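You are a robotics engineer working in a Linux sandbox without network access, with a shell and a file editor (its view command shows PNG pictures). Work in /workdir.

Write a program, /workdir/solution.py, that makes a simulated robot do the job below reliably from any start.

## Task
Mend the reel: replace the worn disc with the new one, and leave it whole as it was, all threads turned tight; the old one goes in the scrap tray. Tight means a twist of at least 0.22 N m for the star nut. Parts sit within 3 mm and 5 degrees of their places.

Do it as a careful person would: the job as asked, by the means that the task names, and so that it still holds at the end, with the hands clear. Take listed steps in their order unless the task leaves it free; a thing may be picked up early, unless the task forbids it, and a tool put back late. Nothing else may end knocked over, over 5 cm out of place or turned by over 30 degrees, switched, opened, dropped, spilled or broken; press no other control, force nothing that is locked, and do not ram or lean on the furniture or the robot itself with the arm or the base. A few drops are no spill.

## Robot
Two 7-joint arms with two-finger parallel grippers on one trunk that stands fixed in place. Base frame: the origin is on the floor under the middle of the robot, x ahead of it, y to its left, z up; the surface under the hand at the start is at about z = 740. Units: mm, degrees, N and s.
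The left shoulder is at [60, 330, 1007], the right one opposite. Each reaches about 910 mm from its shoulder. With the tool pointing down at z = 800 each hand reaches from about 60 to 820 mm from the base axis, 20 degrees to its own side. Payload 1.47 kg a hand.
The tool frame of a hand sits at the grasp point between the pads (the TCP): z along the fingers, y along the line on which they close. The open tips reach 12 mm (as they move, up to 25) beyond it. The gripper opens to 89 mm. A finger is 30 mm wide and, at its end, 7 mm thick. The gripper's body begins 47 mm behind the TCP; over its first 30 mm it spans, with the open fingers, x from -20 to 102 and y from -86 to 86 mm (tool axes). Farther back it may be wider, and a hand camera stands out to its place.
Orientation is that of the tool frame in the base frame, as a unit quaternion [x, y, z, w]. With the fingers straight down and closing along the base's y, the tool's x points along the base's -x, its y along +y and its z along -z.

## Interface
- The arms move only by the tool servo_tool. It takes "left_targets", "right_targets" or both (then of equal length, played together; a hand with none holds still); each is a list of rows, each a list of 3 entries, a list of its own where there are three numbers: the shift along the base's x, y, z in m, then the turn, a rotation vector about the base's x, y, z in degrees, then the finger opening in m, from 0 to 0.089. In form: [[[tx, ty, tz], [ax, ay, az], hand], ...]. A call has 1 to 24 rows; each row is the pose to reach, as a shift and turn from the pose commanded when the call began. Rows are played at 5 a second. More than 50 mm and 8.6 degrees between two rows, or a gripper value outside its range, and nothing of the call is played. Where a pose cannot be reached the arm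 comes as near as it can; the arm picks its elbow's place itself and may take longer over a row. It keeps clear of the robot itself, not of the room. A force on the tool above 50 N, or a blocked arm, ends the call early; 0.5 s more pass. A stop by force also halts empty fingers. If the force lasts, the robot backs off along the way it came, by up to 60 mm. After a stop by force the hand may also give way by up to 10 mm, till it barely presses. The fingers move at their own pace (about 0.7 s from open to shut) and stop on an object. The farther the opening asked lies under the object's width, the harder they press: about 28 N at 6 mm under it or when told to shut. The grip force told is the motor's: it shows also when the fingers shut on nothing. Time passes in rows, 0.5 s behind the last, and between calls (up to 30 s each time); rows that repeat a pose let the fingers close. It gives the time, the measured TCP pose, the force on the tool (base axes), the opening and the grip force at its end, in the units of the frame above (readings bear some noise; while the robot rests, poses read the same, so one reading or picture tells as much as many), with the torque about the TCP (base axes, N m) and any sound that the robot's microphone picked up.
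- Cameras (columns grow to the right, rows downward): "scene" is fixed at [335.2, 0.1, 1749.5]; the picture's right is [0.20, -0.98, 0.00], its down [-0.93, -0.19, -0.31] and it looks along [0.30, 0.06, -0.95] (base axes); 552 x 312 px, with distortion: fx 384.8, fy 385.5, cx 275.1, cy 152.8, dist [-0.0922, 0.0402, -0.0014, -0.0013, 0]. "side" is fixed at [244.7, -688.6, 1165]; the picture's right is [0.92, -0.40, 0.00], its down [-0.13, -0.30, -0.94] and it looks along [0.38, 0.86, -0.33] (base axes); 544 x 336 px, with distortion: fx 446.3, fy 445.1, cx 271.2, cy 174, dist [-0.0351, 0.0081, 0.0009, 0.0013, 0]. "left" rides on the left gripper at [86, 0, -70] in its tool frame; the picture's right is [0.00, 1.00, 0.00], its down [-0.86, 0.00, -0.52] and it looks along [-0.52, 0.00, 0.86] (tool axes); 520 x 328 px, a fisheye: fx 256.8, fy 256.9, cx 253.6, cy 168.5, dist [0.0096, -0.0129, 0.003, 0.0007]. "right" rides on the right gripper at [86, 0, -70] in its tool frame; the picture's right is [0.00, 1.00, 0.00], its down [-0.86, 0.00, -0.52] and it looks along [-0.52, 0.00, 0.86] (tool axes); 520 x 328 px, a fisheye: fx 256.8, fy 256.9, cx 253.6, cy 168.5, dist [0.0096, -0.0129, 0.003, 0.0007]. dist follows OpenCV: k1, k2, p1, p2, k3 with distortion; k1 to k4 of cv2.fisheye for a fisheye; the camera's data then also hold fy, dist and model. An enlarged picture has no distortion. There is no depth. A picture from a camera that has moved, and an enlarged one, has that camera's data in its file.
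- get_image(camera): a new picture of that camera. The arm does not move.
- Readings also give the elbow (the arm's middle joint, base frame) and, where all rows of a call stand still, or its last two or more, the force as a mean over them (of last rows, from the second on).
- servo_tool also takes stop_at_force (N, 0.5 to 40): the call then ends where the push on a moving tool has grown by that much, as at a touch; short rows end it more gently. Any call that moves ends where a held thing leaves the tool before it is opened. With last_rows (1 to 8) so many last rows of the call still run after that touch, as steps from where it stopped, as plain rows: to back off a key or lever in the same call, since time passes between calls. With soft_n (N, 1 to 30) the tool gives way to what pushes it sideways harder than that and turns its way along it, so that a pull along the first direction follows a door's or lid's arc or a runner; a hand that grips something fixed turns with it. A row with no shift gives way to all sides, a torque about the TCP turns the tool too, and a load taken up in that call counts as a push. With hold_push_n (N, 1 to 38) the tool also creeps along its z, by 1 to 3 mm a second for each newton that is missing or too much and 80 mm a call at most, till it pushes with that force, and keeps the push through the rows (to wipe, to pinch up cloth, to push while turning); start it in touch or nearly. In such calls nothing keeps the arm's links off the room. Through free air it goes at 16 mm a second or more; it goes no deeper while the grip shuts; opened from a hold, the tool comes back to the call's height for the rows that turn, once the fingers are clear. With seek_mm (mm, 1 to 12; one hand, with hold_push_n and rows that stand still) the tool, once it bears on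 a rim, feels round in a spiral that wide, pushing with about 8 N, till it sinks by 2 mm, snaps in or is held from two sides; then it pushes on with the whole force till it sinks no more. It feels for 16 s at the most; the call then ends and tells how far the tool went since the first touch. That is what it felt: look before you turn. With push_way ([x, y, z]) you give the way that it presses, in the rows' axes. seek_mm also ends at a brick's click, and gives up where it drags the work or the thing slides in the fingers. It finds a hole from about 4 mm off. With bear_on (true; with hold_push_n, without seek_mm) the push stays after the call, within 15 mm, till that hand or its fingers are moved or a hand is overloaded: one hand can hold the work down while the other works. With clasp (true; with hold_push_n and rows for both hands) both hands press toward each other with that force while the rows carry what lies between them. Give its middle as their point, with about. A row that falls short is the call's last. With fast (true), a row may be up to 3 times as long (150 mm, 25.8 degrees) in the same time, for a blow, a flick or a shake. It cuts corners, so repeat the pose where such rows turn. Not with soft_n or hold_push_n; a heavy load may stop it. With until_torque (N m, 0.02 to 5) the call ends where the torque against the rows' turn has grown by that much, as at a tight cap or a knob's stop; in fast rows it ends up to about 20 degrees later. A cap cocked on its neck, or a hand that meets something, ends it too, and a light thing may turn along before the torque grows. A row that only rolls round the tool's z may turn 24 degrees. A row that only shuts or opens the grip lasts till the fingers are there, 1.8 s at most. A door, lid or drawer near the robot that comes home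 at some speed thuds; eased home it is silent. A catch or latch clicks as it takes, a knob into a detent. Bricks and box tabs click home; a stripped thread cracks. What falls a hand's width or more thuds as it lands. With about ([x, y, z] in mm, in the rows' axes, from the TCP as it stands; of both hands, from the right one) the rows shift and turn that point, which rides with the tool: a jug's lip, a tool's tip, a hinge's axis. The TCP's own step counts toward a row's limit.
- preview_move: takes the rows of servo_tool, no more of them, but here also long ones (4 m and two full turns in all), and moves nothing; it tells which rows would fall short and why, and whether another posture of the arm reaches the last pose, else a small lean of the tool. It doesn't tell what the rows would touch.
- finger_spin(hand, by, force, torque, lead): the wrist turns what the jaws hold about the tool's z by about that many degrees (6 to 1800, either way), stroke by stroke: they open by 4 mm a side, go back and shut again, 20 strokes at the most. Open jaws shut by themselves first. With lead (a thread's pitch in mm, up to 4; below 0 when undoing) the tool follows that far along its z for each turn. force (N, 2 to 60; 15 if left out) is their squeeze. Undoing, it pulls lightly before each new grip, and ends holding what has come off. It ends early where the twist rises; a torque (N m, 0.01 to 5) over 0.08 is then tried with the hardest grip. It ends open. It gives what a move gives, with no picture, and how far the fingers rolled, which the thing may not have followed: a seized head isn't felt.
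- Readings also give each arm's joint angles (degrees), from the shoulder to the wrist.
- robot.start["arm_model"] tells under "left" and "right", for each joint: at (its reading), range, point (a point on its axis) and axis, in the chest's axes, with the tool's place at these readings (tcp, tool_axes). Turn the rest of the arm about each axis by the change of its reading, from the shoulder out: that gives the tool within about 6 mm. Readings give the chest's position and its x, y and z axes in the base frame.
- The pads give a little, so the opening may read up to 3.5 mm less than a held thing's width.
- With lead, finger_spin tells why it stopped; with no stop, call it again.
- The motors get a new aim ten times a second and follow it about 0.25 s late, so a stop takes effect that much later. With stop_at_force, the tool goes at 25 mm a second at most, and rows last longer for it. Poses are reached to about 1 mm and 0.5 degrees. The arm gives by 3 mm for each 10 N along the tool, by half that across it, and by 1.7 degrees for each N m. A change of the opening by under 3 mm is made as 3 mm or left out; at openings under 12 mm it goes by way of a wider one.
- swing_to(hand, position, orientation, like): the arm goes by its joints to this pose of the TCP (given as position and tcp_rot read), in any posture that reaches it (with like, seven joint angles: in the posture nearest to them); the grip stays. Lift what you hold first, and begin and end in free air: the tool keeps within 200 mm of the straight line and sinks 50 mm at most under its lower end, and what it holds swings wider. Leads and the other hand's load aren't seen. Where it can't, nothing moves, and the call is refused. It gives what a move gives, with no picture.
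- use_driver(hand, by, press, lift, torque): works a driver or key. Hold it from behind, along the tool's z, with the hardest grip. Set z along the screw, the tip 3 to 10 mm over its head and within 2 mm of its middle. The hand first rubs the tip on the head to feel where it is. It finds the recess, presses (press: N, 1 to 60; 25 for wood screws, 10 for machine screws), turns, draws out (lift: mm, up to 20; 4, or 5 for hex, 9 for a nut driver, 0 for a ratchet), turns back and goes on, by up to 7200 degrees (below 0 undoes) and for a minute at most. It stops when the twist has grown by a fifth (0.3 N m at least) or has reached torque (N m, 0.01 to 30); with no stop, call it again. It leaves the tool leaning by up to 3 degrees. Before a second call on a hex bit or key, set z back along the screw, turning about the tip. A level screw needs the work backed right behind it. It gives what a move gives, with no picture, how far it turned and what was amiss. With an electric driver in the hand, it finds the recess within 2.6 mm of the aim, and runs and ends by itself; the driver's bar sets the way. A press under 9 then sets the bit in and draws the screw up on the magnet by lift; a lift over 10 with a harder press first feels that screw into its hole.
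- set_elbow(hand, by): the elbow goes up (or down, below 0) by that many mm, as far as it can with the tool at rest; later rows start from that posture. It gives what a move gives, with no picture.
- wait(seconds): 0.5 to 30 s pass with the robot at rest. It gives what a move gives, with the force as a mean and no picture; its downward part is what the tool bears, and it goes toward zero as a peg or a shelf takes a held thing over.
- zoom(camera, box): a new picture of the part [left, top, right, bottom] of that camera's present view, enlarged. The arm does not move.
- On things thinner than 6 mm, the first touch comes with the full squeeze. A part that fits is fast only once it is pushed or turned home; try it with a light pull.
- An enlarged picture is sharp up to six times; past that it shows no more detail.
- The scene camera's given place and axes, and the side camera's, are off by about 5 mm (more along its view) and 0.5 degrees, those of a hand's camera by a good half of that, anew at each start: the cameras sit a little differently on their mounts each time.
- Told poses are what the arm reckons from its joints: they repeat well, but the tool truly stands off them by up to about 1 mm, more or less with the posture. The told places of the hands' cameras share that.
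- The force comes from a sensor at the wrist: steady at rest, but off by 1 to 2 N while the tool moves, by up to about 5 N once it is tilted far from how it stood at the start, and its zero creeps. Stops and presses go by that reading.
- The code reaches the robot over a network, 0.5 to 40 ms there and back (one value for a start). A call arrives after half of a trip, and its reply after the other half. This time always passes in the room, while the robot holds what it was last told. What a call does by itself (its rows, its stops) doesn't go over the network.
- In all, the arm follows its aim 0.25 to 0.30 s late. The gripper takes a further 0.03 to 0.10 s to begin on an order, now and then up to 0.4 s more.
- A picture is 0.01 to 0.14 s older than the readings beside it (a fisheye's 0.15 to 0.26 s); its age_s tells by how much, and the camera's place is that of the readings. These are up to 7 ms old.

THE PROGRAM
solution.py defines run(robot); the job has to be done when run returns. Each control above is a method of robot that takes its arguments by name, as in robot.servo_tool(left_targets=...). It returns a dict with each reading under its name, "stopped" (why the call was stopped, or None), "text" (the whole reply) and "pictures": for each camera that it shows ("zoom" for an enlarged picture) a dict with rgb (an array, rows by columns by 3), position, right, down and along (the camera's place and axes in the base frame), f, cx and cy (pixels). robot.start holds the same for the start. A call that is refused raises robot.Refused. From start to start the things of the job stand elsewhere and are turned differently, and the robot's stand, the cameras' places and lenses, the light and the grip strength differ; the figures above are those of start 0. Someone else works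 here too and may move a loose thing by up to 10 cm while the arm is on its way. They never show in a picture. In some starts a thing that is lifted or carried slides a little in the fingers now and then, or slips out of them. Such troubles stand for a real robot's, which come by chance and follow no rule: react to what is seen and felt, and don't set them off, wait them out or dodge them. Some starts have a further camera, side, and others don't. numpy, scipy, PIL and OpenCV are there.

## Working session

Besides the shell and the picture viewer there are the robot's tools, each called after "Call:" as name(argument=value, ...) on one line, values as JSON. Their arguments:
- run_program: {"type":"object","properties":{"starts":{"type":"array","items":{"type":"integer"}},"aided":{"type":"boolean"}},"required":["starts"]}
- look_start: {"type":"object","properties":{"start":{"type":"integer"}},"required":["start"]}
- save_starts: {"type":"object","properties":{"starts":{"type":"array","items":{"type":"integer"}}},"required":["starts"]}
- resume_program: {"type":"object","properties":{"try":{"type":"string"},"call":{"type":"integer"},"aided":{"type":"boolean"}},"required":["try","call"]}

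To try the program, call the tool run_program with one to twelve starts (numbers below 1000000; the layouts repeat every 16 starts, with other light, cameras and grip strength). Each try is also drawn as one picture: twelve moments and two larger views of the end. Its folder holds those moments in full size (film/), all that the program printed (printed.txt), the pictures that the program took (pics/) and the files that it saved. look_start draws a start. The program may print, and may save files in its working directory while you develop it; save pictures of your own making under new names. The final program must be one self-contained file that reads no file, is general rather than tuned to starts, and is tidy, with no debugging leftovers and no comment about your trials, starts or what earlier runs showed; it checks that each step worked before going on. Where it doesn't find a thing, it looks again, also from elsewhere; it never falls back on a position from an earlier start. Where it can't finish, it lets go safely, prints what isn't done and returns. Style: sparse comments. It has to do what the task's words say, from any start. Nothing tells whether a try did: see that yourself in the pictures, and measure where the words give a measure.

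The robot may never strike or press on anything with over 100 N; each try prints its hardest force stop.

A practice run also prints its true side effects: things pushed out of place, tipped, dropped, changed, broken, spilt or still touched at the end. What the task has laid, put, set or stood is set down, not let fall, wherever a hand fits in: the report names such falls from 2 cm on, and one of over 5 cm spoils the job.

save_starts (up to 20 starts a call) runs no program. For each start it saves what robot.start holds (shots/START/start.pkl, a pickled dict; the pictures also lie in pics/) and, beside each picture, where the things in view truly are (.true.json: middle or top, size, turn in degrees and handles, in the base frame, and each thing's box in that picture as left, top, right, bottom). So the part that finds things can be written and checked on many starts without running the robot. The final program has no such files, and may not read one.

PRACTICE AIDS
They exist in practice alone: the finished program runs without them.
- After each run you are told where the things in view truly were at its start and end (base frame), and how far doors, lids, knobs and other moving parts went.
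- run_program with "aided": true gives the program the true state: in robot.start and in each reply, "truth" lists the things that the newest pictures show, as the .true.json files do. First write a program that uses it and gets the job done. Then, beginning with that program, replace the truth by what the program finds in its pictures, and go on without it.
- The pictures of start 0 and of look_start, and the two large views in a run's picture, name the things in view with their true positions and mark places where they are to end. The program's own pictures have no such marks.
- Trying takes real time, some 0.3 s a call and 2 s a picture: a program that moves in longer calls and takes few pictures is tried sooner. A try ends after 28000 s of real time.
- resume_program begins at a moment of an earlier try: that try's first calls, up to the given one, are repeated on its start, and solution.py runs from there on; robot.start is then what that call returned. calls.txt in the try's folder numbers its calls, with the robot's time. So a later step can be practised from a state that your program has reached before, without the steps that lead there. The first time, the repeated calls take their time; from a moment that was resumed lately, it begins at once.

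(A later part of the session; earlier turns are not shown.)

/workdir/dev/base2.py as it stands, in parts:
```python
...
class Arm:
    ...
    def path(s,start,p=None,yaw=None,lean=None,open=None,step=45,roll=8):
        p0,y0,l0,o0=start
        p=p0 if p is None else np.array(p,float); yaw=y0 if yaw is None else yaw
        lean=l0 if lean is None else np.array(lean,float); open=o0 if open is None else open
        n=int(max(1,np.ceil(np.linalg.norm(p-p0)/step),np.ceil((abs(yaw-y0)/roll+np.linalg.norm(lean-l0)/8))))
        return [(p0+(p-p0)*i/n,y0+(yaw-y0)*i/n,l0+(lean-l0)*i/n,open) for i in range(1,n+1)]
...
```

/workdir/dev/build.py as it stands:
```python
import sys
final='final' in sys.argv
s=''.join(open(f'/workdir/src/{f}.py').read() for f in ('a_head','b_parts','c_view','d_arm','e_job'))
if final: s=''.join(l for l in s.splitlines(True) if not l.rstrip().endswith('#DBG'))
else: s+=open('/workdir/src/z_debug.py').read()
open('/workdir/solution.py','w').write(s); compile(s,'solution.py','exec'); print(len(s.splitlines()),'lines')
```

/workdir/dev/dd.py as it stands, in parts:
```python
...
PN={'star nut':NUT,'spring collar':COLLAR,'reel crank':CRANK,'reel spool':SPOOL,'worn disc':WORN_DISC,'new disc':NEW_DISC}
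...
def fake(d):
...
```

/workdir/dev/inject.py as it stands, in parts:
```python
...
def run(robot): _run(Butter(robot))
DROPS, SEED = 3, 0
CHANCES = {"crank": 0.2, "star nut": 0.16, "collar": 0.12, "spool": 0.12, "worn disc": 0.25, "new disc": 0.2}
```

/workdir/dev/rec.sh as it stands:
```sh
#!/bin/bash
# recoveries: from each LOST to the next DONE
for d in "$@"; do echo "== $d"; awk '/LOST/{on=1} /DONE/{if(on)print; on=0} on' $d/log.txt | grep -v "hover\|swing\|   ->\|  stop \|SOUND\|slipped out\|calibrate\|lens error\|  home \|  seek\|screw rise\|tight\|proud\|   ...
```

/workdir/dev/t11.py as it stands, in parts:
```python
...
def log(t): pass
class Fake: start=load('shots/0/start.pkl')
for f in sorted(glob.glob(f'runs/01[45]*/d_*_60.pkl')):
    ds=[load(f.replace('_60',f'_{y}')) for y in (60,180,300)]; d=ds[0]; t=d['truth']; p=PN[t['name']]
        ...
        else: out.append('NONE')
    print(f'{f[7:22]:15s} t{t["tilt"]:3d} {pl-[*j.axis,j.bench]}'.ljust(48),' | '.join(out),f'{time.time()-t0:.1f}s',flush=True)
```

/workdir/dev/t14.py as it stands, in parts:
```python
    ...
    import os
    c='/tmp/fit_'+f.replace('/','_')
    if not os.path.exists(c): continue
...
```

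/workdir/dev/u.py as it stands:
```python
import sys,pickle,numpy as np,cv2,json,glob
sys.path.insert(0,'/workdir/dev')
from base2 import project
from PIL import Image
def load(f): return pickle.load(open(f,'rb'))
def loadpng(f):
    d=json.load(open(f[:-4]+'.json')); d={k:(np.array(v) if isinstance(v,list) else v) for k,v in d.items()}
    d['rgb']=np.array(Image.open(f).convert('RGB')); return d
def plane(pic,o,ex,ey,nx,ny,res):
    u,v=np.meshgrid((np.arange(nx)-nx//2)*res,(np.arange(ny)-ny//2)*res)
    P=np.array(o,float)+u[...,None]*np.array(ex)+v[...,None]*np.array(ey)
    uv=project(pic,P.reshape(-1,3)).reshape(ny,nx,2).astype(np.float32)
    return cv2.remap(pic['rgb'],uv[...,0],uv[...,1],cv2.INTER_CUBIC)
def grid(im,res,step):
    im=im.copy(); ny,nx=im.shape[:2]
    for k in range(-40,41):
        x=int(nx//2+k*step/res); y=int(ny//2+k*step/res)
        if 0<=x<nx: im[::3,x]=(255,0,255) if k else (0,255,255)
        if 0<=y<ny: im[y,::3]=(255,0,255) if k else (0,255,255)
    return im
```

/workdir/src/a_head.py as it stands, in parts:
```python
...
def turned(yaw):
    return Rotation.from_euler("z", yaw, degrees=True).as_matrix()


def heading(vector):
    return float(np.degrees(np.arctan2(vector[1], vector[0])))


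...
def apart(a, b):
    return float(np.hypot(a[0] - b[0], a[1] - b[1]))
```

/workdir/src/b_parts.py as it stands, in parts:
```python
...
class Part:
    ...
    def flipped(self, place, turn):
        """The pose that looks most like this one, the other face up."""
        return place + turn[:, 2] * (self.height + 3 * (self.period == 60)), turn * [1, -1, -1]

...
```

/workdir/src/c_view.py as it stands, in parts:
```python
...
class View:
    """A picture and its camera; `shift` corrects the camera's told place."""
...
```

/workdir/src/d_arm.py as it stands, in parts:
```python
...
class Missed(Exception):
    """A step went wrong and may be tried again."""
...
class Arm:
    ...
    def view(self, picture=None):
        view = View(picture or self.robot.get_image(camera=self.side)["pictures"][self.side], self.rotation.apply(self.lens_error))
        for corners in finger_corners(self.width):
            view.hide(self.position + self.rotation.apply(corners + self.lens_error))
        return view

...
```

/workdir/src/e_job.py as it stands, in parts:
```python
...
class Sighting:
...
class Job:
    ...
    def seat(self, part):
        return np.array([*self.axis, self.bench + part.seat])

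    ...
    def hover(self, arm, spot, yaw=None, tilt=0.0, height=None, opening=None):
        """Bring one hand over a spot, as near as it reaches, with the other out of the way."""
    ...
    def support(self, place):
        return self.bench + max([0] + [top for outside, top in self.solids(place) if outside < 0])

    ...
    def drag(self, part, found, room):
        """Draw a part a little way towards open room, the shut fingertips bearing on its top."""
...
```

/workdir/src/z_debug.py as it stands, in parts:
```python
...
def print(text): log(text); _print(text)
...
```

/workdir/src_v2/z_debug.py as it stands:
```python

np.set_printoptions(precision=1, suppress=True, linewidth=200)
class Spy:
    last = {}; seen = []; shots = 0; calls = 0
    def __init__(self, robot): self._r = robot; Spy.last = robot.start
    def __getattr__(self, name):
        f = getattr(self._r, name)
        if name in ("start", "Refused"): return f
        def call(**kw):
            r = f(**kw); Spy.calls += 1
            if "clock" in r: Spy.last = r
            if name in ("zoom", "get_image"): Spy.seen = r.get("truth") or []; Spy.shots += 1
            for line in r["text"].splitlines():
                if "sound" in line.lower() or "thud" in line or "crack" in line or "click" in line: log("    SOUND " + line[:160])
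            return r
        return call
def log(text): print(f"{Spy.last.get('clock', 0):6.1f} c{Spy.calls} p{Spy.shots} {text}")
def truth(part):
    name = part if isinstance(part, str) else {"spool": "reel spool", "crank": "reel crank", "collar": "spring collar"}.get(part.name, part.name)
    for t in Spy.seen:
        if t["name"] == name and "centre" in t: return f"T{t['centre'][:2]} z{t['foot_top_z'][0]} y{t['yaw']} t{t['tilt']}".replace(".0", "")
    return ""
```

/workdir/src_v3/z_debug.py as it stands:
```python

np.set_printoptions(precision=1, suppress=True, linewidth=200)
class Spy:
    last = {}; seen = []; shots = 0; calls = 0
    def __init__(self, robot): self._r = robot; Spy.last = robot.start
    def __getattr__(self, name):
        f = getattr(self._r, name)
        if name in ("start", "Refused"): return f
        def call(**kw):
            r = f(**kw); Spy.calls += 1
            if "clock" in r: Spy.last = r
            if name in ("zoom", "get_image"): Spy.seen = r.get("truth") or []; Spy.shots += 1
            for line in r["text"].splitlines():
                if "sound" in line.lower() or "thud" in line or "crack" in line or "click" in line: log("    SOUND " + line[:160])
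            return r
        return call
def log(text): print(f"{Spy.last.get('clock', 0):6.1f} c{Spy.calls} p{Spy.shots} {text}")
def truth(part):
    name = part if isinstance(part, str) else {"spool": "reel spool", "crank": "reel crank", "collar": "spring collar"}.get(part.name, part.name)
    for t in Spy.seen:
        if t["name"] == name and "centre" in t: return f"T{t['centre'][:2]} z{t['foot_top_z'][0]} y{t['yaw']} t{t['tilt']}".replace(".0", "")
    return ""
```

```bash
cd /workdir; cat > dev/t15.py <<'EOF'
from dd import *
import os
def log(t): print(t)
import dd; dd.log=log
class Fake: start=load('shots/0/start.pkl')
for f in sorted(glob.glob(f'runs/01[45]*/d_*_60.pkl')):
    ds=[load(f.replace('_60',f'_{y}')) for y in (60,180,300)]; d=ds[0]; t=d['truth']; p=PN[t['name']]
    cache='/tmp/fit_'+f.replace('/','_')
    if not os.path.exists(cache): continue
    _,s,pl,R=load(cache)
    if apart(pl,d['axis'])>110: continue
    j=fake(d); j.arms=[Arm(Fake,'left'),Arm(Fake,'right')]; j.main=j.arms[0]; j.last={}
    order=[NUT,COLLAR,CRANK,SPOOL,WORN_DISC]
    for q in order[order.index(p)+1:]: j.last[q]=Sighting(j.seat(q),np.eye(3),True)
    if R[2,2]<0 and not p.period: pl,R=p.flipped(pl,R)
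    if R[2,2]>0.99:
        R=turned(heading(R[:,0]))
        if abs(pl[2]-j.support(pl))<3.5: pl[2]=j.support(pl)
    found=j.last[p]=Sighting(pl,R); t0=time.time()
    room=j.room(View(ds[0]['wide'],ds[0]['shift']),p)
    print(f,p.name,t['tilt'],pl-[*j.axis,j.bench])
    class Stop(Exception): pass
    def app(g,o=None): print('   press',g.arm.side,g.yaw,g.tilt,g.tcp-[*j.axis,j.bench]); raise Stop
    j.approach=app
    try: j.drag(p,found,room)
    except Stop: pass
    except Hopeless as e: print('   HOPELESS')
    print('  ',f'{time.time()-t0:.1f}s')
EOF
cd /workdir && python3 dev/t15.py 2>&1 | tail -60
```

```text
   0.1s
runs/015_start3/d_worn_60.pkl worn disc 180 [-77.18 -36.21   0.  ]
  plan cost 19.7 (19.7) left yaw 120 tilt 0 span 0 tcp [544.11  60.62 776.7 ]
   press left 120 0 [-95.6  -39.44  36.96]
   0.1s
runs/015_start4/d_coll_60.pkl collar 180 [-62.58  28.2    0.  ]
  plan cost 50.5 (14.7) left yaw 210 tilt 0 span 0 tcp [566.01 178.8  777.5 ]
   press left 210 0 [-73.24  29.05  37.96]
   0.4s
runs/015_start4/d_cran_60.pkl crank 1 [   6.21 -103.47    0.  ]
  plan cost 61.3 (61.3) left yaw 90 tilt 0 span 0 tcp [652.94 -14.57 799.2 ]
   press left 90 0 [  13.69 -164.32   59.66]
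   0.0s
runs/015_start4/d_spoo_60.pkl spool 37 [-9.46 31.19 34.85]
  plan cost 11.6 (11.6) left yaw 90 tilt 0 span 0 tcp [629.32 178.46 844.34]
   press left 90 0 [ -9.93  28.71 104.8 ]
   0.0s
runs/015_start5/d_coll_60.pkl collar 0 [-75.08  53.25   0.  ]
  plan cost 27.9 (11.7) right yaw -60 tilt 0 span 0 tcp [511.36 163.28 778.1 ]
   press right -60 0 [-78.75  63.3   37.96]
   0.3s
runs/015_start5/d_cran_60.pkl crank 90 [-38.24  78.64   9.46]
  plan cost 51.6 (8.6) left yaw 60 tilt 0 span 0 tcp [545.39 189.31 787.03]
   press left 60 0 [-44.73  89.33  46.88]
   0.1s
runs/015_start5/d_worn_60.pkl worn disc 180 [-86.91   6.92   0.  ]
  plan cost 31.7 (18.7) left yaw 90 tilt 0 span 0 tcp [489.84  93.82 777.1 ]
   press left 90 0 [-100.27   -6.16   36.96]
   0.3s
runs/015_start7/d_cran_60.pkl crank 90 [-81.43 -25.49   9.97]
  plan cost 45.0 (8.0) left yaw 90 tilt 0 span 0 tcp [556.48  80.27 786.7 ]
   press left 90 0 [-82.76 -20.83  47.66]
   0.1s
runs/015_start7/d_worn_60.pkl worn disc 23 [-3.66 38.65 27.02]
  plan cost 14.8 (14.8) left yaw 90 tilt 0 span 0 tcp [633.02 126.77 808.43]
   press left 90 0 [-6.23 25.67 69.39]
   0.0s
runs/015_start8/d_cran_60.pkl crank 90 [-11.38 -72.34  21.92]
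  plan cost 29.5 (29.5) left yaw 90 tilt 0 span 0 tcp [551.52  -8.25 804.73]
   press left 90 0 [-38.69 -57.76  65.39]
   0.0s
runs/015_start8/d_spoo_60.pkl spool 0 [-78.41  38.6    0.  ]
   press left 90 0 [-78.41  38.6   62.02]
   0.1s
runs/015_start8/d_worn_60.pkl worn disc 180 [ 6.24 82.14  0.  ]
  plan cost 50.0 (0.0) left yaw 90 tilt 0 span 0 tcp [596.45 131.65 775.1 ]
   press left 90 0 [ 6.24 82.14 35.76]
   0.5s
runs/015_start9/d_cran_60.pkl crank 113 [-89.61 -30.96  13.71]
  plan cost 39.3 (27.3) left yaw 180 tilt 18 span 0 tcp [497.52  24.03 788.33]
   press left 180 18 [-91.98 -26.63  48.99]
   0.1s
runs/015_start9/d_spoo_60.pkl spool 39 [-22.5   18.55  35.73]
  plan cost 10.4 (10.4) left yaw 60 tilt 0 span 0 tcp [565.02  68.77 845.05]
   press left 60 0 [-24.47  18.1  105.7 ]
   0.0s
runs/015_start9/d_worn_60.pkl worn disc 17 [27.71 35.5  25.41]
  plan cost 13.5 (13.5) left yaw 90 tilt 0 span 0 tcp [608.17  77.77 805.26]
   press left 90 0 [18.67 27.1  65.92]
   0.0s
```

```bash
cd /workdir; cat > dev/dragtest.py <<'EOF'


_pick, _dragged = Job.pick, set()
def _pick2(self, part, found, favourite):
    if part not in _dragged:
        _dragged.add(part)
        looker = self.looker(found.place)
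        if apart(looker.pose, found.place) > 80: self.hover(looker, found.place)
        log(f"    LOST (drag test) {part.name} {found.place}")
        self.drag(part, found, self.room(looker.view(), part))
        raise Missed("drag test")
    return _pick(self, part, found, favourite)
Job.pick = _pick2
EOF
python3 dev/build.py && cat dev/dragtest.py >> solution.py
```

```text
1510 lines
```

Call:
run_program(starts=[40,41], aided=true)

```text
start 40: the program ran to its end; ended at 606 s after 369 calls; force stops 0; side effects: none; picture: runs/020_start40/film.png
truly, at the start (base frame, mm): new disc middle [408.0, 42.0, 744.0], turned 70.0 degrees; reel spool middle [590.0, 50.0, 802.0], turned -90.0 degrees; reel crank middle [590.0, 36.0, 835.0], turned -90.0 degrees; spring collar middle [590.0, 50.0, 836.0], turned -90.0 degrees; star nut middle [590.0, 50.0, 847.0], turned -90.0 degrees; worn disc middle [590.0, 50.0, 780.0], turned -90.0 degrees; scrap tray top [634.0, -238.0, 744.0], turned -122.0 degrees
truly, at the end (base frame, mm): new disc middle [590.0, 50.0, 780.0], turned 75.0 degrees; reel spool middle [590.0, 50.0, 802.0], turned 178.0 degrees; reel crank middle [590.0, 37.0, 835.0], turned -90.0 degrees; spring collar middle [590.0, 50.0, 836.0], turned -92.0 degrees; star nut middle [590.0, 50.0, 847.0], turned 50.0 degrees; worn disc middle [634.0, -240.0, 748.0], turned -70.0 degrees; scrap tray top [634.0, -238.0, 744.0], turned -122.0 degrees; scrap tray middle [634.0, -238.0, 752.0], turned -122.0 degrees
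Trying again: drag test
Trying again: drag test
Trying again: drag test
Trying again: drag test
Trying again: drag test
The reel is mended.

start 41: the program ran to its end; ended at 612 s after 379 calls; force stops 0; side effects: none; picture: runs/020_start41/film.png
truly, at the start (base frame, mm): new disc middle [477.0, -2.0, 744.0], turned 33.0 degrees; reel spool middle [590.0, 50.0, 802.0], turned -90.0 degrees; reel crank middle [590.0, 36.0, 835.0], turned -90.0 degrees; spring collar middle [590.0, 50.0, 836.0], turned -90.0 degrees; star nut middle [590.0, 50.0, 847.0], turned -90.0 degrees; worn disc middle [590.0, 50.0, 780.0], turned -90.0 degrees; scrap tray top [574.0, -191.0, 744.0], turned 66.0 degrees; scrap tray middle [574.0, -191.0, 752.0], turned 66.0 degrees
truly, at the end (base frame, mm): new disc middle [590.0, 50.0, 780.0], turned 16.0 degrees; reel spool middle [590.0, 50.0, 802.0], turned -164.0 degrees; reel crank middle [590.0, 37.0, 835.0], turned -91.0 degrees; spring collar middle [590.0, 51.0, 836.0], turned -94.0 degrees; star nut middle [590.0, 50.0, 847.0], turned 172.0 degrees; worn disc middle [568.0, -194.0, 748.0], turned -90.0 degrees; scrap tray top [574.0, -191.0, 744.0], turned 66.0 degrees; scrap tray middle [574.0, -191.0, 752.0], turned 66.0 degrees
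Trying again: drag test
Trying again: drag test
Trying again: drag test
Trying again: drag test
Trying again: drag test
The reel is mended.
```

```bash
cd /workdir; dev/rec.sh runs/020_start40 runs/020_start41
```

```text
== runs/020_start40
 229.0 LOST (drag test) new disc [408.5 43.3 739.5]
 240.1 drag new disc at [408.5 43.3 775.3] way [-1. 0. 0.] -> [386.5 43.4 773.2]
 240.1 Trying again: drag test
 243.9 anyhow? new disc [384. 44. 744.] -> [390.3 39.4 744.6] bore [-1. 2.8 100. ] score 0.86 T[390, 41] z740 y70 t0
 245.8 level? new disc [390.3 41.4 739.5] -> [390.3 41.9 739.5] yaw 0.0 score 0.62 T[390, 41] z740 y70 t0
 248.1 level? new disc [390.3 41.9 739.5] -> [390.3 41.9 739.5] yaw 0.0 score 0.63 T[390, 41] z740 y70 t0
 253.4 grip new disc [390.7 42.3 765.4] w 37.2 f 29.1 F [0.2 0.4 0.1]
 253.4 held new disc [390.6 42.3 739.3] x 0.3 z -1.7 tilt -1.4 yaw 0.0 score 0.80 T[391, 41] z740 y71 t0
 257.6 held new disc [589.5 51.1 857.4] x 0.5 z -1.2 tilt -1.6 yaw 0.0 score 0.70 T[590, 50] z858 y71 t0
 271.8 mounted? new disc +1.3 yaw 0.0 score 0.51 T[590, 50] z776 y75 t0
 271.8 DONE put on the new disc
 273.4 LOST (drag test) spool [586.6 205.3 739.5]
 283.9 drag spool at [586.6 205.3 801.6] way [-1. 0. 0.] -> [564.5 204.8 798.3]
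 283.9 Trying again: drag test
 287.1 anyhow? spool [576. 210. 751.5] -> [575.9 201. 742.2] bore [1.9 3.6 99.9] score 0.87 T[576, 202] z740 y-92 t0
 289.1 level? spool [576.4 202.6 739.5] -> [576.2 203.3 739.5] yaw 0.0 score 0.80 T[576, 202] z740 y-92 t0
 289.1 plan cost 3.0 (3.0) left yaw 180 tilt 0 span 54 tcp [576.2 203.3 771.5]
 293.6 level? spool [576.2 203.3 739.5] -> [575.8 203. 739.5] yaw 0.0 score 0.81 T[576, 202] z740 y-92 t0
 298.9 grip spool [576. 203. 771.3] w 53.6 f 27.9 F [-0.2 0.3 1.1]
 298.9 held spool [576. 202.9 739.3] x -0.4 z -1.4 tilt 0.4 yaw 0.0 score 0.67 T[576, 203] z740 y-92 t0
 304.5 held spool [589.8 49.8 857.2] x -0.6 z -1.5 tilt -2.0 yaw 0.0 score 0.65 T[590, 49] z858 y178 t1
 318.0 mounted? spool +1.3 yaw 0.0 score 0.55 T[590, 50] z785 y178 t0
 318.0 DONE put on the spool
 319.9 LOST (drag test) crank [455.1 -82.1 739.5]
 319.9 plan cost 61.3 (61.3) left yaw 90 tilt 0 span 0 tcp [449.3 -143.1 799.2]
 330.9 drag crank at [449.3 -143.1 799.2] way [-1. 0. 0.] -> [427.6 -143.2 792.1]
 330.9 Trying again: drag test
 334.4 anyhow? crank [466. -138. 751.5] -> [458.6 -78.7 738.3] bore [2. -3.3 99.9] score 0.59 T[459, -95] z739 y-86 t1
 348.0 all round crank [458. -79.6 738.9] bore [0.1 -2.8 100. ] yaw -86 score 0.68 T[459, -95] z739 y-86 t1
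 372.3 level? crank [458. -79.8 739.5] -> [457.9 -79.8 739.5] yaw -86.1 score 0.55 T[459, -95] z739 y-86 t1
 377.7 grip crank [457.8 -80. 766.9] w 22.0 f 27.0 F [0.4 0.2 -0.2]
 377.7 held crank [457.8 -79.9 739.9] x -4.1 z 2.3 tilt -3.4 yaw 0.0 score 0.44 T[459, -95] z739 y-86 t1
 382.2 held crank [589.6 50.6 858.4] x 2.0 z -2.9 tilt 0.4 yaw 0.5 score 0.44 T[590, 36] z858 y-90 t1
 400.3 mounted? crank +3.4 yaw -89.1 score 0.46 T[590, 36] z815 y-90 t4
 400.3 DONE put on the crank
 403.1 LOST (drag test) collar [512.1 173.8 739.5]
 413.7 drag collar at [512.1 173.8 776.3] way [0. 1. 0.] -> [512.9 195.2 774.2]
 413.7 Trying again: drag test
 417.1 anyhow? collar [512. 194. 744.5] -> [512.6 193.3 743.8] bore [-2.7 -1.5 100. ] score 0.90 T[512, 195] z740 y-90 t0
 418.8 level? collar [512.5 194.8 739.5] -> [512.5 195.3 739.5] yaw 0.0 score 0.82 T[512, 195] z740 y-90 t0
 421.1 level? collar [512.5 195.3 739.5] -> [512.9 196. 739.5] yaw 0.0 score 0.76 T[512, 195] z740 y-90 t0
 426.5 grip collar [513.1 196.7 766.2] w 22.0 f 28.1 F [0.7 -0.2 -0.2]
 426.5 held collar [513.1 196.7 739.2] x 1.8 z -1.6 tilt -2.0 yaw 0.0 score 0.76 T[513, 195] z740 y-90 t0
 430.4 held collar [588.9 50.7 857.7] x 3.0 z -2.7 tilt 3.6 yaw 0.0 score 0.75 T[589, 48] z858 y-90 t0
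 442.0 mounted? collar +0.8 yaw 0.0 score 0.78 T[590, 50] z831 y-91 t4
 442.0 DONE put on the collar
 443.9 LOST (drag test) star nut [463. 121.1 739.5]
 443.9 plan cost 1.2 (1.2) left yaw 90 tilt 0 span 0 tcp [463. 122.3 780.7]
 455.2 drag star nut at [463. 122.3 780.7] way [-1. 0. 0.] -> [441.6 122.1 777.2]
 455.2 Trying again: drag test
 458.5 anyhow? star nut [442. 120. 746.] -> [441.6 121.7 737.6] bore [-2. -0.5 100. ] score 0.90 T[441, 120] z740 y91 t0
 469.8 all round star nut [440.4 121.2 739. ] bore [0.8 -0.8 100. ] yaw -29 score 0.83 T[441, 120] z740 y91 t0
 486.4 level? star nut [440.5 121.1 739.5] -> [441.6 121.5 739.5] yaw -29.2 score 0.87 T[441, 120] z740 y91 t0
 492.0 held star nut [441.2 121.4 739.6] x 0.5 z -1.4 tilt 0.8 yaw 0.0 score 0.81 T[441, 120] z740 y91 t0
 495.9 held star nut [589.2 50. 857.1] x -0.2 z -0.9 tilt 0.8 yaw 0.0 score 0.80 T[589, 49] z858 y90 t0
== runs/020_start41
 228.4 LOST (drag test) new disc [477.4 -1.3 739.9]
 239.0 drag new disc at [477.4 -1.4 775.7] way [-1. 0. 0.] -> [455.3 -1.6 773.9]
 239.0 Trying again: drag test
 242.5 anyhow? new disc [452. 2. 744.4] -> [457.9 -4.6 745.7] bore [0.6 3.8 99.9] score 0.86 T[458, -2] z740 y33 t0
 244.3 level? new disc [458. -2.3 739.9] -> [458. -2.1 739.9] yaw 0.0 score 0.63 T[458, -2] z740 y33 t0
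 247.2 level? new disc [458. -2.1 739.9] -> [457.1 -0.9 739.9] yaw 0.0 score 0.67 T[458, -2] z740 y33 t0
 252.6 grip new disc [457. -0.7 765.4] w 36.8 f 27.1 F [0. -0.1 0.1]
 252.6 held new disc [457. -0.7 739.3] x 0.3 z -1.6 tilt -2.0 yaw 0.0 score 0.81 T[458, -2] z740 y33 t0
 256.5 held new disc [590. 51.7 858.8] x 0.7 z -1.6 tilt -1.6 yaw 0.0 score 0.79 T[590, 50] z859 y14 t0
 273.4 mounted? new disc +-0.9 yaw 0.0 score 0.48 T[590, 50] z776 y16 t0
 273.4 DONE put on the new disc
 277.5 LOST (drag test) spool [373.8 125. 739.9]
 288.8 drag spool at [373.8 125. 802. ] way [-1. 0. 0.] -> [351.7 125.5 798.5]
 288.8 Trying again: drag test
 292.6 anyhow? spool [368. 130. 751.9] -> [367.3 122.1 742. ] bore [1.4 2.9 99.9] score 0.87 T[367, 123] z740 y-84 t0
 294.3 level? spool [367.6 123.4 739.9] -> [367.5 123.8 739.9] yaw 0.0 score 0.74 T[367, 123] z740 y-84 t0
 294.3 plan cost 2.7 (2.7) left yaw 170 tilt 0 span 54 tcp [367.5 123.8 771.9]
 298.4 level? spool [367.5 123.8 739.9] -> [367.7 124.1 739.9] yaw 0.0 score 0.71 T[367, 123] z740 y-84 t0
 304.0 grip spool [367.7 124.2 771.8] w 52.1 f 25.6 F [-0.2 0.2 0.6]
 304.0 held spool [367.7 124.1 739.8] x -0.5 z -1.5 tilt 0.4 yaw 0.0 score 0.67 T[368, 124] z740 y-84 t0
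 309.2 held spool [590.4 51.5 859.1] x -0.9 z -1.3 tilt -1.0 yaw 0.0 score 0.62 T[590, 51] z859 y-164 t0
 324.2 mounted? spool +0.1 yaw 0.0 score 0.62 T[590, 50] z785 y-164 t0
 324.2 DONE put on the spool
 326.6 LOST (drag test) crank [652.5 318.4 739.9]
 326.6 plan cost 61.3 (61.3) left yaw 90 tilt 0 span 0 tcp [646.5 257.4 799.6]
 337.7 drag crank at [646.5 257.4 799.6] way [0. 1. 0.] -> [647. 278.3 795.9]
 337.7 Trying again: drag test
 341.2 anyhow? crank [654. 280. 751.9] -> [653.1 341.1 739. ] bore [-1.9 -3.8 99.9] score 0.60 T[652, 325] z739 y-90 t1
 356.2 all round crank [652.3 340.7 737.9] bore [-0.1 -2.5 100. ] yaw -90 score 0.67 T[652, 325] z739 y-90 t1
 356.2 plan cost 47.0 (0.0) left yaw 90 tilt 0 span 22 tcp [652.2 340.5 766.9]
 379.2 level? crank [652.2 340.5 739.9] -> [653.6 340.5 739.9] yaw -90.3 score 0.57 T[652, 325] z739 y-90 t1
 384.6 grip crank [653.9 340.5 766.5] w 22.1 f 28.0 F [0. 0.6 0.1]
 384.6 held crank [653.9 340.6 739.5] x -0.3 z -2.3 tilt -1.0 yaw -1.0 score 0.46 T[653, 325] z739 y-91 t1
 389.6 held crank [589.6 51.2 858.5] x 1.2 z -3.1 tilt 0.4 yaw -0.9 score 0.44 T[589, 36] z859 y-91 t0
 395.8 mounted? crank +2.3 yaw -90.5 score 0.50 T[590, 36] z815 y-91 t4
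 395.8 DONE put on the crank
 398.5 LOST (drag test) collar [506.7 171.3 739.9]
 409.1 drag collar at [506.7 171.3 776.7] way [0. 1. 0.] -> [507.9 192.1 774.6]
 409.1 Trying again: drag test
 412.6 anyhow? collar [506. 190. 744.9] -> [506.6 188.9 745.4] bore [1.2 -0.7 100. ] score 0.90 T[506, 190] z740 y-94 t0
 414.3 level? collar [506.7 190.8 739.9] -> [506.9 190.9 739.9] yaw 0.0 score 0.81 T[506, 190] z740 y-94 t0
 415.6 level? collar [506.9 190.9 739.9] -> [508. 190.9 739.9] yaw 0.0 score 0.80 T[506, 190] z740 y-94 t0
 421.2 grip collar [507.9 191.5 766.9] w 22.1 f 28.4 F [0.3 0.1 0.2]
 421.2 held collar [507.9 191.5 739.9] x 1.3 z -2.6 tilt 3.4 yaw 0.0 score 0.78 T[508, 190] z740 y-94 t0
 425.2 held collar [589.6 51.7 858.4] x 1.6 z -3.0 tilt 3.8 yaw 0.0 score 0.77 T[589, 51] z858 y-94 t1
 430.6 mounted? collar +1.0 yaw 0.0 score 0.73 T[590, 50] z831 y-94 t4
 430.6 DONE put on the collar
 432.4 LOST (drag test) star nut [460.7 117.1 739.9]
 432.4 plan cost 1.2 (1.2) left yaw 90 tilt 0 span 0 tcp [460.7 118.3 781.1]
 443.4 drag star nut at [460.7 118.3 781.1] way [-1. 0. 0.] -> [438.6 117.8 777.4]
 443.4 Trying again: drag test
 446.7 anyhow? star nut [438. 116. 746.4] -> [438.4 116.6 738.4] bore [-2. 1.6 100. ] score 0.90 T[438, 116] z740 y-150 t0
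 458.0 all round star nut [438.2 116.8 739.3] bore [0.4 0.3 100. ] yaw -30 score 0.89 T[438, 116] z740 y-150 t0
 458.0 plan cost 29.0 (24.0) left yaw 90 tilt 0 span 33 tcp [438.2 107.8 766.9]
 475.3 level? star nut [438.2 116.8 739.9] -> [439.4 117.9 739.9] yaw -29.9 score 0.86 T[438, 116] z740 y-150 t0
 491.1 set down star nut at [460. 116. 739.9] yaw 90 tilt 0 level 0 gap 0.2
 494.8 level? star nut [460. 116. 739.9] -> [460.5 115.2 739.9] yaw -29.4 score 0.87 T[460, 114] z740 y-150 t0
 497.3 level? star nut [460.5 115.2 739.9] -> [460.4 115.8 739.9] yaw -29.4 score 0.84 T[460, 114] z740 y-150 t0
 502.8 held star nut [460.1 115.9 739.5] x 0.6 z -2.3 tilt 0.6 yaw 0.0 score 0.78 T[460, 114] z740 y-150 t1
 506.7 held star nut [590.4 51.2 858.4] x 0.2 z -2.1 tilt 0.6 yaw 0.0 score 0.79 T[590, 50] z859 y-150 t1
```

```bash
cd /workdir; sed -i 's/DROPS, SEED = 3, 0/DROPS, SEED = 3, 1/' dev/inject.py; python3 dev/build.py && cat dev/inject.py >> solution.py
```

```text
1510 lines
```

Call:
run_program(starts=[42,43,44,45,46,47,48,49,50,51,52,53], aided=true)

```text
start 42: the program ran to its end; ended at 589 s after 339 calls; force stops 0; side effects: none; picture: runs/021_start42/film.png
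truly, at the start (base frame, mm): new disc middle [501.0, -183.0, 744.0], turned -138.0 degrees; reel spool middle [590.0, 100.0, 802.0], turned -90.0 degrees; reel crank middle [590.0, 86.0, 835.0], turned -90.0 degrees; spring collar middle [590.0, 100.0, 836.0], turned -90.0 degrees; star nut middle [590.0, 100.0, 847.0], turned -90.0 degrees; worn disc middle [590.0, 100.0, 780.0], turned -90.0 degrees; scrap tray top [691.0, -177.0, 744.0], turned -56.0 degrees
truly, at the end (base frame, mm): new disc middle [590.0, 100.0, 780.0], turned -135.0 degrees; reel spool middle [590.0, 100.0, 802.0], turned -171.0 degrees; reel crank middle [590.0, 87.0, 835.0], turned -91.0 degrees; spring collar middle [590.0, 100.0, 836.0], turned -91.0 degrees; star nut middle [590.0, 100.0, 847.0], turned 172.0 degrees; worn disc middle [695.0, -179.0, 748.0], turned -49.0 degrees; scrap tray top [691.0, -177.0, 744.0], turned -56.0 degrees
Trying again: the star nut slipped out of the fingers
Trying again: the crank slipped out of the fingers
Trying again: the worn disc slipped out of the fingers
Trying again: the star nut slipped out of the fingers
The reel is mended.

start 43: the program ran to its end; ended at 720 s after 409 calls; force stops 0; side effects: fr worn was dropped, not set down; picture: runs/021_start43/film.png
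truly, at the start (base frame, mm): new disc middle [770.0, -57.0, 744.0], turned -179.0 degrees; reel spool middle [690.0, 150.0, 802.0], turned -90.0 degrees; reel crank middle [690.0, 136.0, 835.0], turned -90.0 degrees; spring collar middle [690.0, 150.0, 836.0], turned -90.0 degrees; star nut middle [690.0, 150.0, 847.0], turned -90.0 degrees; worn disc middle [690.0, 150.0, 780.0], turned -90.0 degrees; scrap tray top [612.0, -79.0, 744.0], turned -61.0 degrees; scrap tray middle [612.0, -79.0, 752.0], turned -61.0 degrees
truly, at the end (base frame, mm): new disc middle [690.0, 150.0, 780.0], turned -176.0 degrees; reel spool middle [690.0, 150.0, 802.0], turned -90.0 degrees; reel crank middle [690.0, 137.0, 835.0], turned -91.0 degrees; spring collar middle [690.0, 151.0, 836.0], turned -90.0 degrees; star nut middle [690.0, 150.0, 847.0], turned -69.0 degrees; worn disc middle [614.0, -78.0, 748.0], turned -67.0 degrees; scrap tray top [613.0, -79.0, 744.0], turned -61.0 degrees
Trying again: the worn disc slipped out of the fingers
Trying again: the worn disc slipped out of the fingers
Trying again: the fingers met something beside the worn disc
Trying again: the crank slipped out of the fingers
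The reel is mended.

start 44: the program ran to its end; ended at 833 s after 433 calls; force stops 0; side effects: none; picture: runs/021_start44/film.png
truly, at the start (base frame, mm): new disc middle [499.0, 51.0, 744.0], turned 4.0 degrees; reel spool middle [590.0, 50.0, 802.0], turned -90.0 degrees; reel crank middle [590.0, 36.0, 835.0], turned -90.0 degrees; spring collar middle [590.0, 50.0, 836.0], turned -90.0 degrees; star nut middle [590.0, 50.0, 847.0], turned -90.0 degrees; worn disc middle [590.0, 50.0, 780.0], turned -90.0 degrees; scrap tray top [589.0, -188.0, 744.0], turned 143.0 degrees; scrap tray middle [589.0, -188.0, 752.0], turned 143.0 degrees
truly, at the end (base frame, mm): new disc middle [590.0, 50.0, 780.0], turned -74.0 degrees; reel spool middle [590.0, 50.0, 802.0], turned -96.0 degrees; reel crank middle [590.0, 37.0, 835.0], turned -91.0 degrees; spring collar middle [590.0, 51.0, 836.0], turned -92.0 degrees; star nut middle [590.0, 50.0, 847.0], turned -122.0 degrees; worn disc middle [588.0, -190.0, 748.0], turned -90.0 degrees; scrap tray top [589.0, -188.0, 744.0], turned 143.0 degrees; scrap tray middle [589.0, -188.0, 752.0], turned 143.0 degrees
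Trying again: the star nut slipped out of the fingers
Trying again: the crank slipped out of the fingers
Trying again: the crank slipped out of the fingers
Trying again: the crank slipped out of the fingers
Trying again: the crank slipped out of the fingers
The reel is mended.

start 45: the program ran to its end; ended at 518 s after 326 calls; force stops 0; side effects: none; picture: runs/021_start45/film.png
truly, at the start (base frame, mm): new disc middle [486.0, 29.0, 744.0], turned 119.0 degrees; reel spool middle [590.0, 150.0, 802.0], turned -90.0 degrees; reel crank middle [590.0, 136.0, 835.0], turned -90.0 degrees; spring collar middle [590.0, 150.0, 836.0], turned -90.0 degrees; star nut middle [590.0, 150.0, 847.0], turned -90.0 degrees; worn disc middle [590.0, 150.0, 780.0], turned -90.0 degrees; scrap tray top [533.0, -116.0, 744.0], turned -170.0 degrees; scrap tray middle [533.0, -116.0, 752.0], turned -170.0 degrees
truly, at the end (base frame, mm): new disc middle [590.0, 150.0, 780.0], turned 118.0 degrees; reel spool middle [590.0, 150.0, 802.0], turned -85.0 degrees; reel crank middle [590.0, 137.0, 835.0], turned -90.0 degrees; spring collar middle [590.0, 150.0, 836.0], turned -89.0 degrees; star nut middle [590.0, 150.0, 847.0], turned 172.0 degrees; worn disc middle [531.0, -121.0, 748.0], turned -88.0 degrees; scrap tray top [533.0, -116.0, 744.0], turned -170.0 degrees
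Trying again: the star nut slipped out of the fingers
Trying again: the spool slipped out of the fingers
Trying again: the worn disc slipped out of the fingers
The reel is mended.

start 46: the program ran to its end; ended at 614 s after 415 calls; force stops 0; side effects: fr worn was dropped, not set down; picture: runs/021_start46/film.png
truly, at the start (base frame, mm): new disc middle [631.0, 30.0, 744.0], turned 103.0 degrees; reel spool middle [640.0, 200.0, 802.0], turned -90.0 degrees; reel crank middle [640.0, 186.0, 835.0], turned -90.0 degrees; spring collar middle [640.0, 200.0, 836.0], turned -90.0 degrees; star nut middle [640.0, 200.0, 847.0], turned -90.0 degrees; worn disc middle [640.0, 200.0, 780.0], turned -90.0 degrees; scrap tray top [583.0, -89.0, 744.0], turned -114.0 degrees; scrap tray middle [583.0, -89.0, 752.0], turned -114.0 degrees
truly, at the end (base frame, mm): new disc middle [640.0, 200.0, 780.0], turned 89.0 degrees; reel spool middle [640.0, 200.0, 802.0], turned -79.0 degrees; reel crank middle [640.0, 187.0, 835.0], turned -91.0 degrees; spring collar middle [640.0, 201.0, 836.0], turned -90.0 degrees; star nut middle [640.0, 200.0, 847.0], turned 169.0 degrees; worn disc middle [580.0, -87.0, 748.0], turned 168.0 degrees; scrap tray top [583.0, -87.0, 744.0], turned -115.0 degrees
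Trying again: the worn disc slipped out of the fingers
Trying again: the worn disc slipped out of the fingers
Trying again: the new disc slipped out of the fingers
Trying again: the new disc has been moved
Trying again: the new disc has been moved
Trying again: the new disc slipped out of the fingers
Trying again: the new disc has been moved
Trying again: the new disc has been moved
Trying again: the fingers did not close on the spool
The reel is mended.

start 47: the program ran to its end; ended at 632 s after 397 calls; force stops 0; side effects: none; picture: runs/021_start47/film.png
truly, at the start (base frame, mm): new disc middle [607.0, -1.0, 744.0], turned 146.0 degrees; reel spool middle [640.0, 150.0, 802.0], turned -90.0 degrees; reel crank middle [640.0, 136.0, 835.0], turned -90.0 degrees; spring collar middle [640.0, 150.0, 836.0], turned -90.0 degrees; star nut middle [640.0, 150.0, 847.0], turned -90.0 degrees; scrap tray top [560.0, -145.0, 744.0], turned -57.0 degrees; scrap tray middle [560.0, -145.0, 752.0], turned -57.0 degrees
truly, at the end (base frame, mm): new disc middle [640.0, 150.0, 780.0], turned 135.0 degrees; reel spool middle [640.0, 150.0, 802.0], turned -88.0 degrees; reel crank middle [640.0, 137.0, 835.0], turned -91.0 degrees; spring collar middle [640.0, 151.0, 836.0], turned -138.0 degrees; star nut middle [640.0, 150.0, 847.0], turned 171.0 degrees; worn disc middle [560.0, -146.0, 748.0], turned -90.0 degrees; scrap tray top [560.0, -145.0, 744.0], turned -57.0 degrees; scrap tray middle [560.0, -145.0, 752.0], turned -57.0 degrees
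Trying again: the fingers did not close on the spool
Trying again: the spool slipped out of the fingers
Trying again: the crank slipped out of the fingers
Trying again: the collar slipped out of the fingers
The reel is mended.

start 48: the program ran to its end; ended at 723 s after 395 calls; force stops 0; side effects: none; picture: runs/021_start48/film.png
truly, at the start (base frame, mm): new disc middle [604.0, -8.0, 744.0], turned 118.0 degrees; reel spool middle [590.0, 150.0, 802.0], turned -90.0 degrees; reel crank middle [590.0, 136.0, 835.0], turned -90.0 degrees; spring collar middle [590.0, 150.0, 836.0], turned -90.0 degrees; star nut middle [590.0, 150.0, 847.0], turned -90.0 degrees; scrap tray top [658.0, -153.0, 744.0], turned -81.0 degrees
truly, at the end (base frame, mm): new disc middle [590.0, 150.0, 780.0], turned 147.0 degrees; reel spool middle [590.0, 150.0, 802.0], turned -89.0 degrees; reel crank middle [590.0, 137.0, 835.0], turned -91.0 degrees; spring collar middle [590.0, 150.0, 836.0], turned -96.0 degrees; star nut middle [590.0, 150.0, 847.0], turned 49.0 degrees; worn disc middle [660.0, -156.0, 748.0], turned -90.0 degrees; scrap tray top [658.0, -153.0, 744.0], turned -81.0 degrees
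Trying again: the star nut slipped out of the fingers
Trying again: the fingers met something beside the star nut
Trying again: the fingers met something beside the star nut
Trying again: the fingers met something beside the star nut
Trying again: no hand could get at the star nut where it lay
Trying again: the star nut slipped out of the fingers
Trying again: the spool slipped out of the fingers
The reel is mended.

start 49: the program ran to its end; ended at 620 s after 397 calls; force stops 0; side effects: none; picture: runs/021_start49/film.png
truly, at the start (base frame, mm): new disc middle [509.0, -244.0, 744.0], turned 130.0 degrees; reel spool middle [590.0, 50.0, 802.0], turned -90.0 degrees; reel crank middle [590.0, 36.0, 835.0], turned -90.0 degrees; spring collar middle [590.0, 50.0, 836.0], turned -90.0 degrees; star nut middle [590.0, 50.0, 847.0], turned -90.0 degrees; worn disc middle [590.0, 50.0, 780.0], turned -90.0 degrees; scrap tray top [696.0, -198.0, 744.0], turned -88.0 degrees
truly, at the end (base frame, mm): new disc middle [590.0, 50.0, 780.0], turned 135.0 degrees; reel spool middle [590.0, 50.0, 802.0], turned -75.0 degrees; reel crank middle [590.0, 37.0, 835.0], turned -92.0 degrees; spring collar middle [590.0, 50.0, 836.0], turned -91.0 degrees; star nut middle [590.0, 50.0, 847.0], turned 52.0 degrees; worn disc middle [696.0, -200.0, 748.0], turned 9.0 degrees; scrap tray top [696.0, -198.0, 744.0], turned -88.0 degrees
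Trying again: the worn disc slipped out of the fingers
Trying again: the new disc slipped out of the fingers
Trying again: the fingers met something beside the spool
Trying again: the fingers met something beside the spool
Trying again: the crank slipped out of the fingers
The reel is mended.

start 50: the program ran to its end; ended at 648 s after 410 calls; force stops 0; side effects: none; picture: runs/021_start50/film.png
truly, at the start (base frame, mm): new disc middle [646.0, 45.0, 744.0], turned 178.0 degrees; reel spool middle [640.0, 200.0, 802.0], turned -90.0 degrees; reel crank middle [640.0, 186.0, 835.0], turned -90.0 degrees; spring collar middle [640.0, 200.0, 836.0], turned -90.0 degrees; star nut middle [640.0, 200.0, 847.0], turned -90.0 degrees; worn disc middle [640.0, 200.0, 780.0], turned -90.0 degrees; scrap tray top [653.0, -77.0, 744.0], turned 180.0 degrees; scrap tray middle [653.0, -77.0, 752.0], turned 180.0 degrees
truly, at the end (base frame, mm): new disc middle [640.0, 200.0, 780.0], turned -165.0 degrees; reel spool middle [640.0, 200.0, 802.0], turned -91.0 degrees; reel crank middle [640.0, 187.0, 835.0], turned -91.0 degrees; spring collar middle [640.0, 201.0, 836.0], turned -89.0 degrees; star nut middle [640.0, 200.0, 847.0], turned 49.0 degrees; worn disc middle [653.0, -83.0, 748.0], turned -90.0 degrees; scrap tray top [653.0, -77.0, 744.0], turned 180.0 degrees
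Trying again: the crank slipped out of the fingers
Trying again: the new disc slipped out of the fingers
Trying again: the new disc slipped out of the fingers
Trying again: the fingers did not close on the new disc
Trying again: no hand could get at the new disc where it lay
The reel is mended.

start 51: the program ran to its end; ended at 554 s after 361 calls; force stops 0; side effects: fr worn was dropped, not set down; picture: runs/021_start51/film.png
truly, at the start (base frame, mm): new disc middle [545.0, -9.0, 744.0], turned 163.0 degrees; reel spool middle [640.0, 100.0, 802.0], turned -90.0 degrees; reel crank middle [640.0, 86.0, 835.0], turned -90.0 degrees; spring collar middle [640.0, 100.0, 836.0], turned -90.0 degrees; star nut middle [640.0, 100.0, 847.0], turned -90.0 degrees; worn disc middle [640.0, 100.0, 780.0], turned -90.0 degrees; scrap tray top [664.0, -145.0, 744.0], turned 105.0 degrees
truly, at the end (base frame, mm): new disc middle [640.0, 100.0, 780.0], turned 127.0 degrees; reel spool middle [640.0, 100.0, 802.0], turned -90.0 degrees; reel crank middle [640.0, 87.0, 835.0], turned -92.0 degrees; spring collar middle [640.0, 100.0, 836.0], turned -91.0 degrees; star nut middle [640.0, 100.0, 847.0], turned -67.0 degrees; worn disc middle [668.0, -150.0, 748.0], turned -70.0 degrees; scrap tray top [664.0, -145.0, 744.0], turned 105.0 degrees
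Trying again: the worn disc slipped out of the fingers
Trying again: the worn disc has been moved
Trying again: the new disc slipped out of the fingers
Trying again: the new disc slipped out of the fingers
The reel is mended.

start 52: the program ran to its end; ended at 1011 s after 492 calls; force stops 0; side effects: none; picture: runs/021_start52/film.png
truly, at the start (base frame, mm): new disc middle [476.0, 60.0, 744.0], turned -57.0 degrees; reel spool middle [640.0, 150.0, 802.0], turned -90.0 degrees; reel crank middle [640.0, 136.0, 835.0], turned -90.0 degrees; spring collar middle [640.0, 150.0, 836.0], turned -90.0 degrees; star nut middle [640.0, 150.0, 847.0], turned -90.0 degrees; worn disc middle [640.0, 150.0, 780.0], turned -90.0 degrees; scrap tray top [516.0, -119.0, 744.0], turned -63.0 degrees; scrap tray middle [516.0, -119.0, 752.0], turned -63.0 degrees
truly, at the end (base frame, mm): new disc middle [640.0, 150.0, 780.0], turned -44.0 degrees; reel spool middle [640.0, 150.0, 802.0], turned -136.0 degrees; reel crank middle [640.0, 137.0, 835.0], turned -92.0 degrees; spring collar middle [640.0, 151.0, 836.0], turned -114.0 degrees; star nut middle [640.0, 150.0, 847.0], turned -66.0 degrees; worn disc middle [516.0, -117.0, 748.0], turned -89.0 degrees; scrap tray top [516.0, -119.0, 744.0], turned -63.0 degrees; scrap tray middle [516.0, -119.0, 752.0], turned -63.0 degrees
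Trying again: the crank slipped out of the fingers
Trying again: the crank slipped out of the fingers
Trying again: the crank slipped out of the fingers
Trying again: the crank slipped out of the fingers
The reel is mended.

start 53: the program ran to its end; ended at 808 s after 456 calls; force stops 0; side effects: fr worn was dropped, not set down; picture: runs/021_start53/film.png
truly, at the start (base frame, mm): new disc middle [601.0, -11.0, 744.0], turned -84.0 degrees; reel spool middle [590.0, 100.0, 802.0], turned -90.0 degrees; reel crank middle [590.0, 86.0, 835.0], turned -90.0 degrees; spring collar middle [590.0, 100.0, 836.0], turned -90.0 degrees; star nut middle [590.0, 100.0, 847.0], turned -90.0 degrees; worn disc middle [590.0, 100.0, 780.0], turned -90.0 degrees; scrap tray top [467.0, -69.0, 744.0], turned -105.0 degrees; scrap tray middle [467.0, -69.0, 752.0], turned -105.0 degrees
truly, at the end (base frame, mm): new disc middle [590.0, 100.0, 780.0], turned -175.0 degrees; reel spool middle [590.0, 100.0, 802.0], turned -177.0 degrees; reel crank middle [590.0, 87.0, 835.0], turned -91.0 degrees; spring collar middle [590.0, 100.0, 836.0], turned -91.0 degrees; star nut middle [590.0, 100.0, 847.0], turned 112.0 degrees; worn disc middle [466.0, -73.0, 748.0], turned -60.0 degrees; scrap tray top [467.0, -69.0, 744.0], turned -105.0 degrees
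Trying again: the collar slipped out of the fingers
Trying again: the crank slipped out of the fingers
Trying again: the worn disc slipped out of the fingers
Trying again: the fingers met something beside the worn disc
Trying again: the fingers met something beside the worn disc
Trying again: no hand could get at the worn disc where it lay
Trying again: the star nut slipped out of the fingers
Trying again: the star nut slipped out of the fingers
The reel is mended.
```

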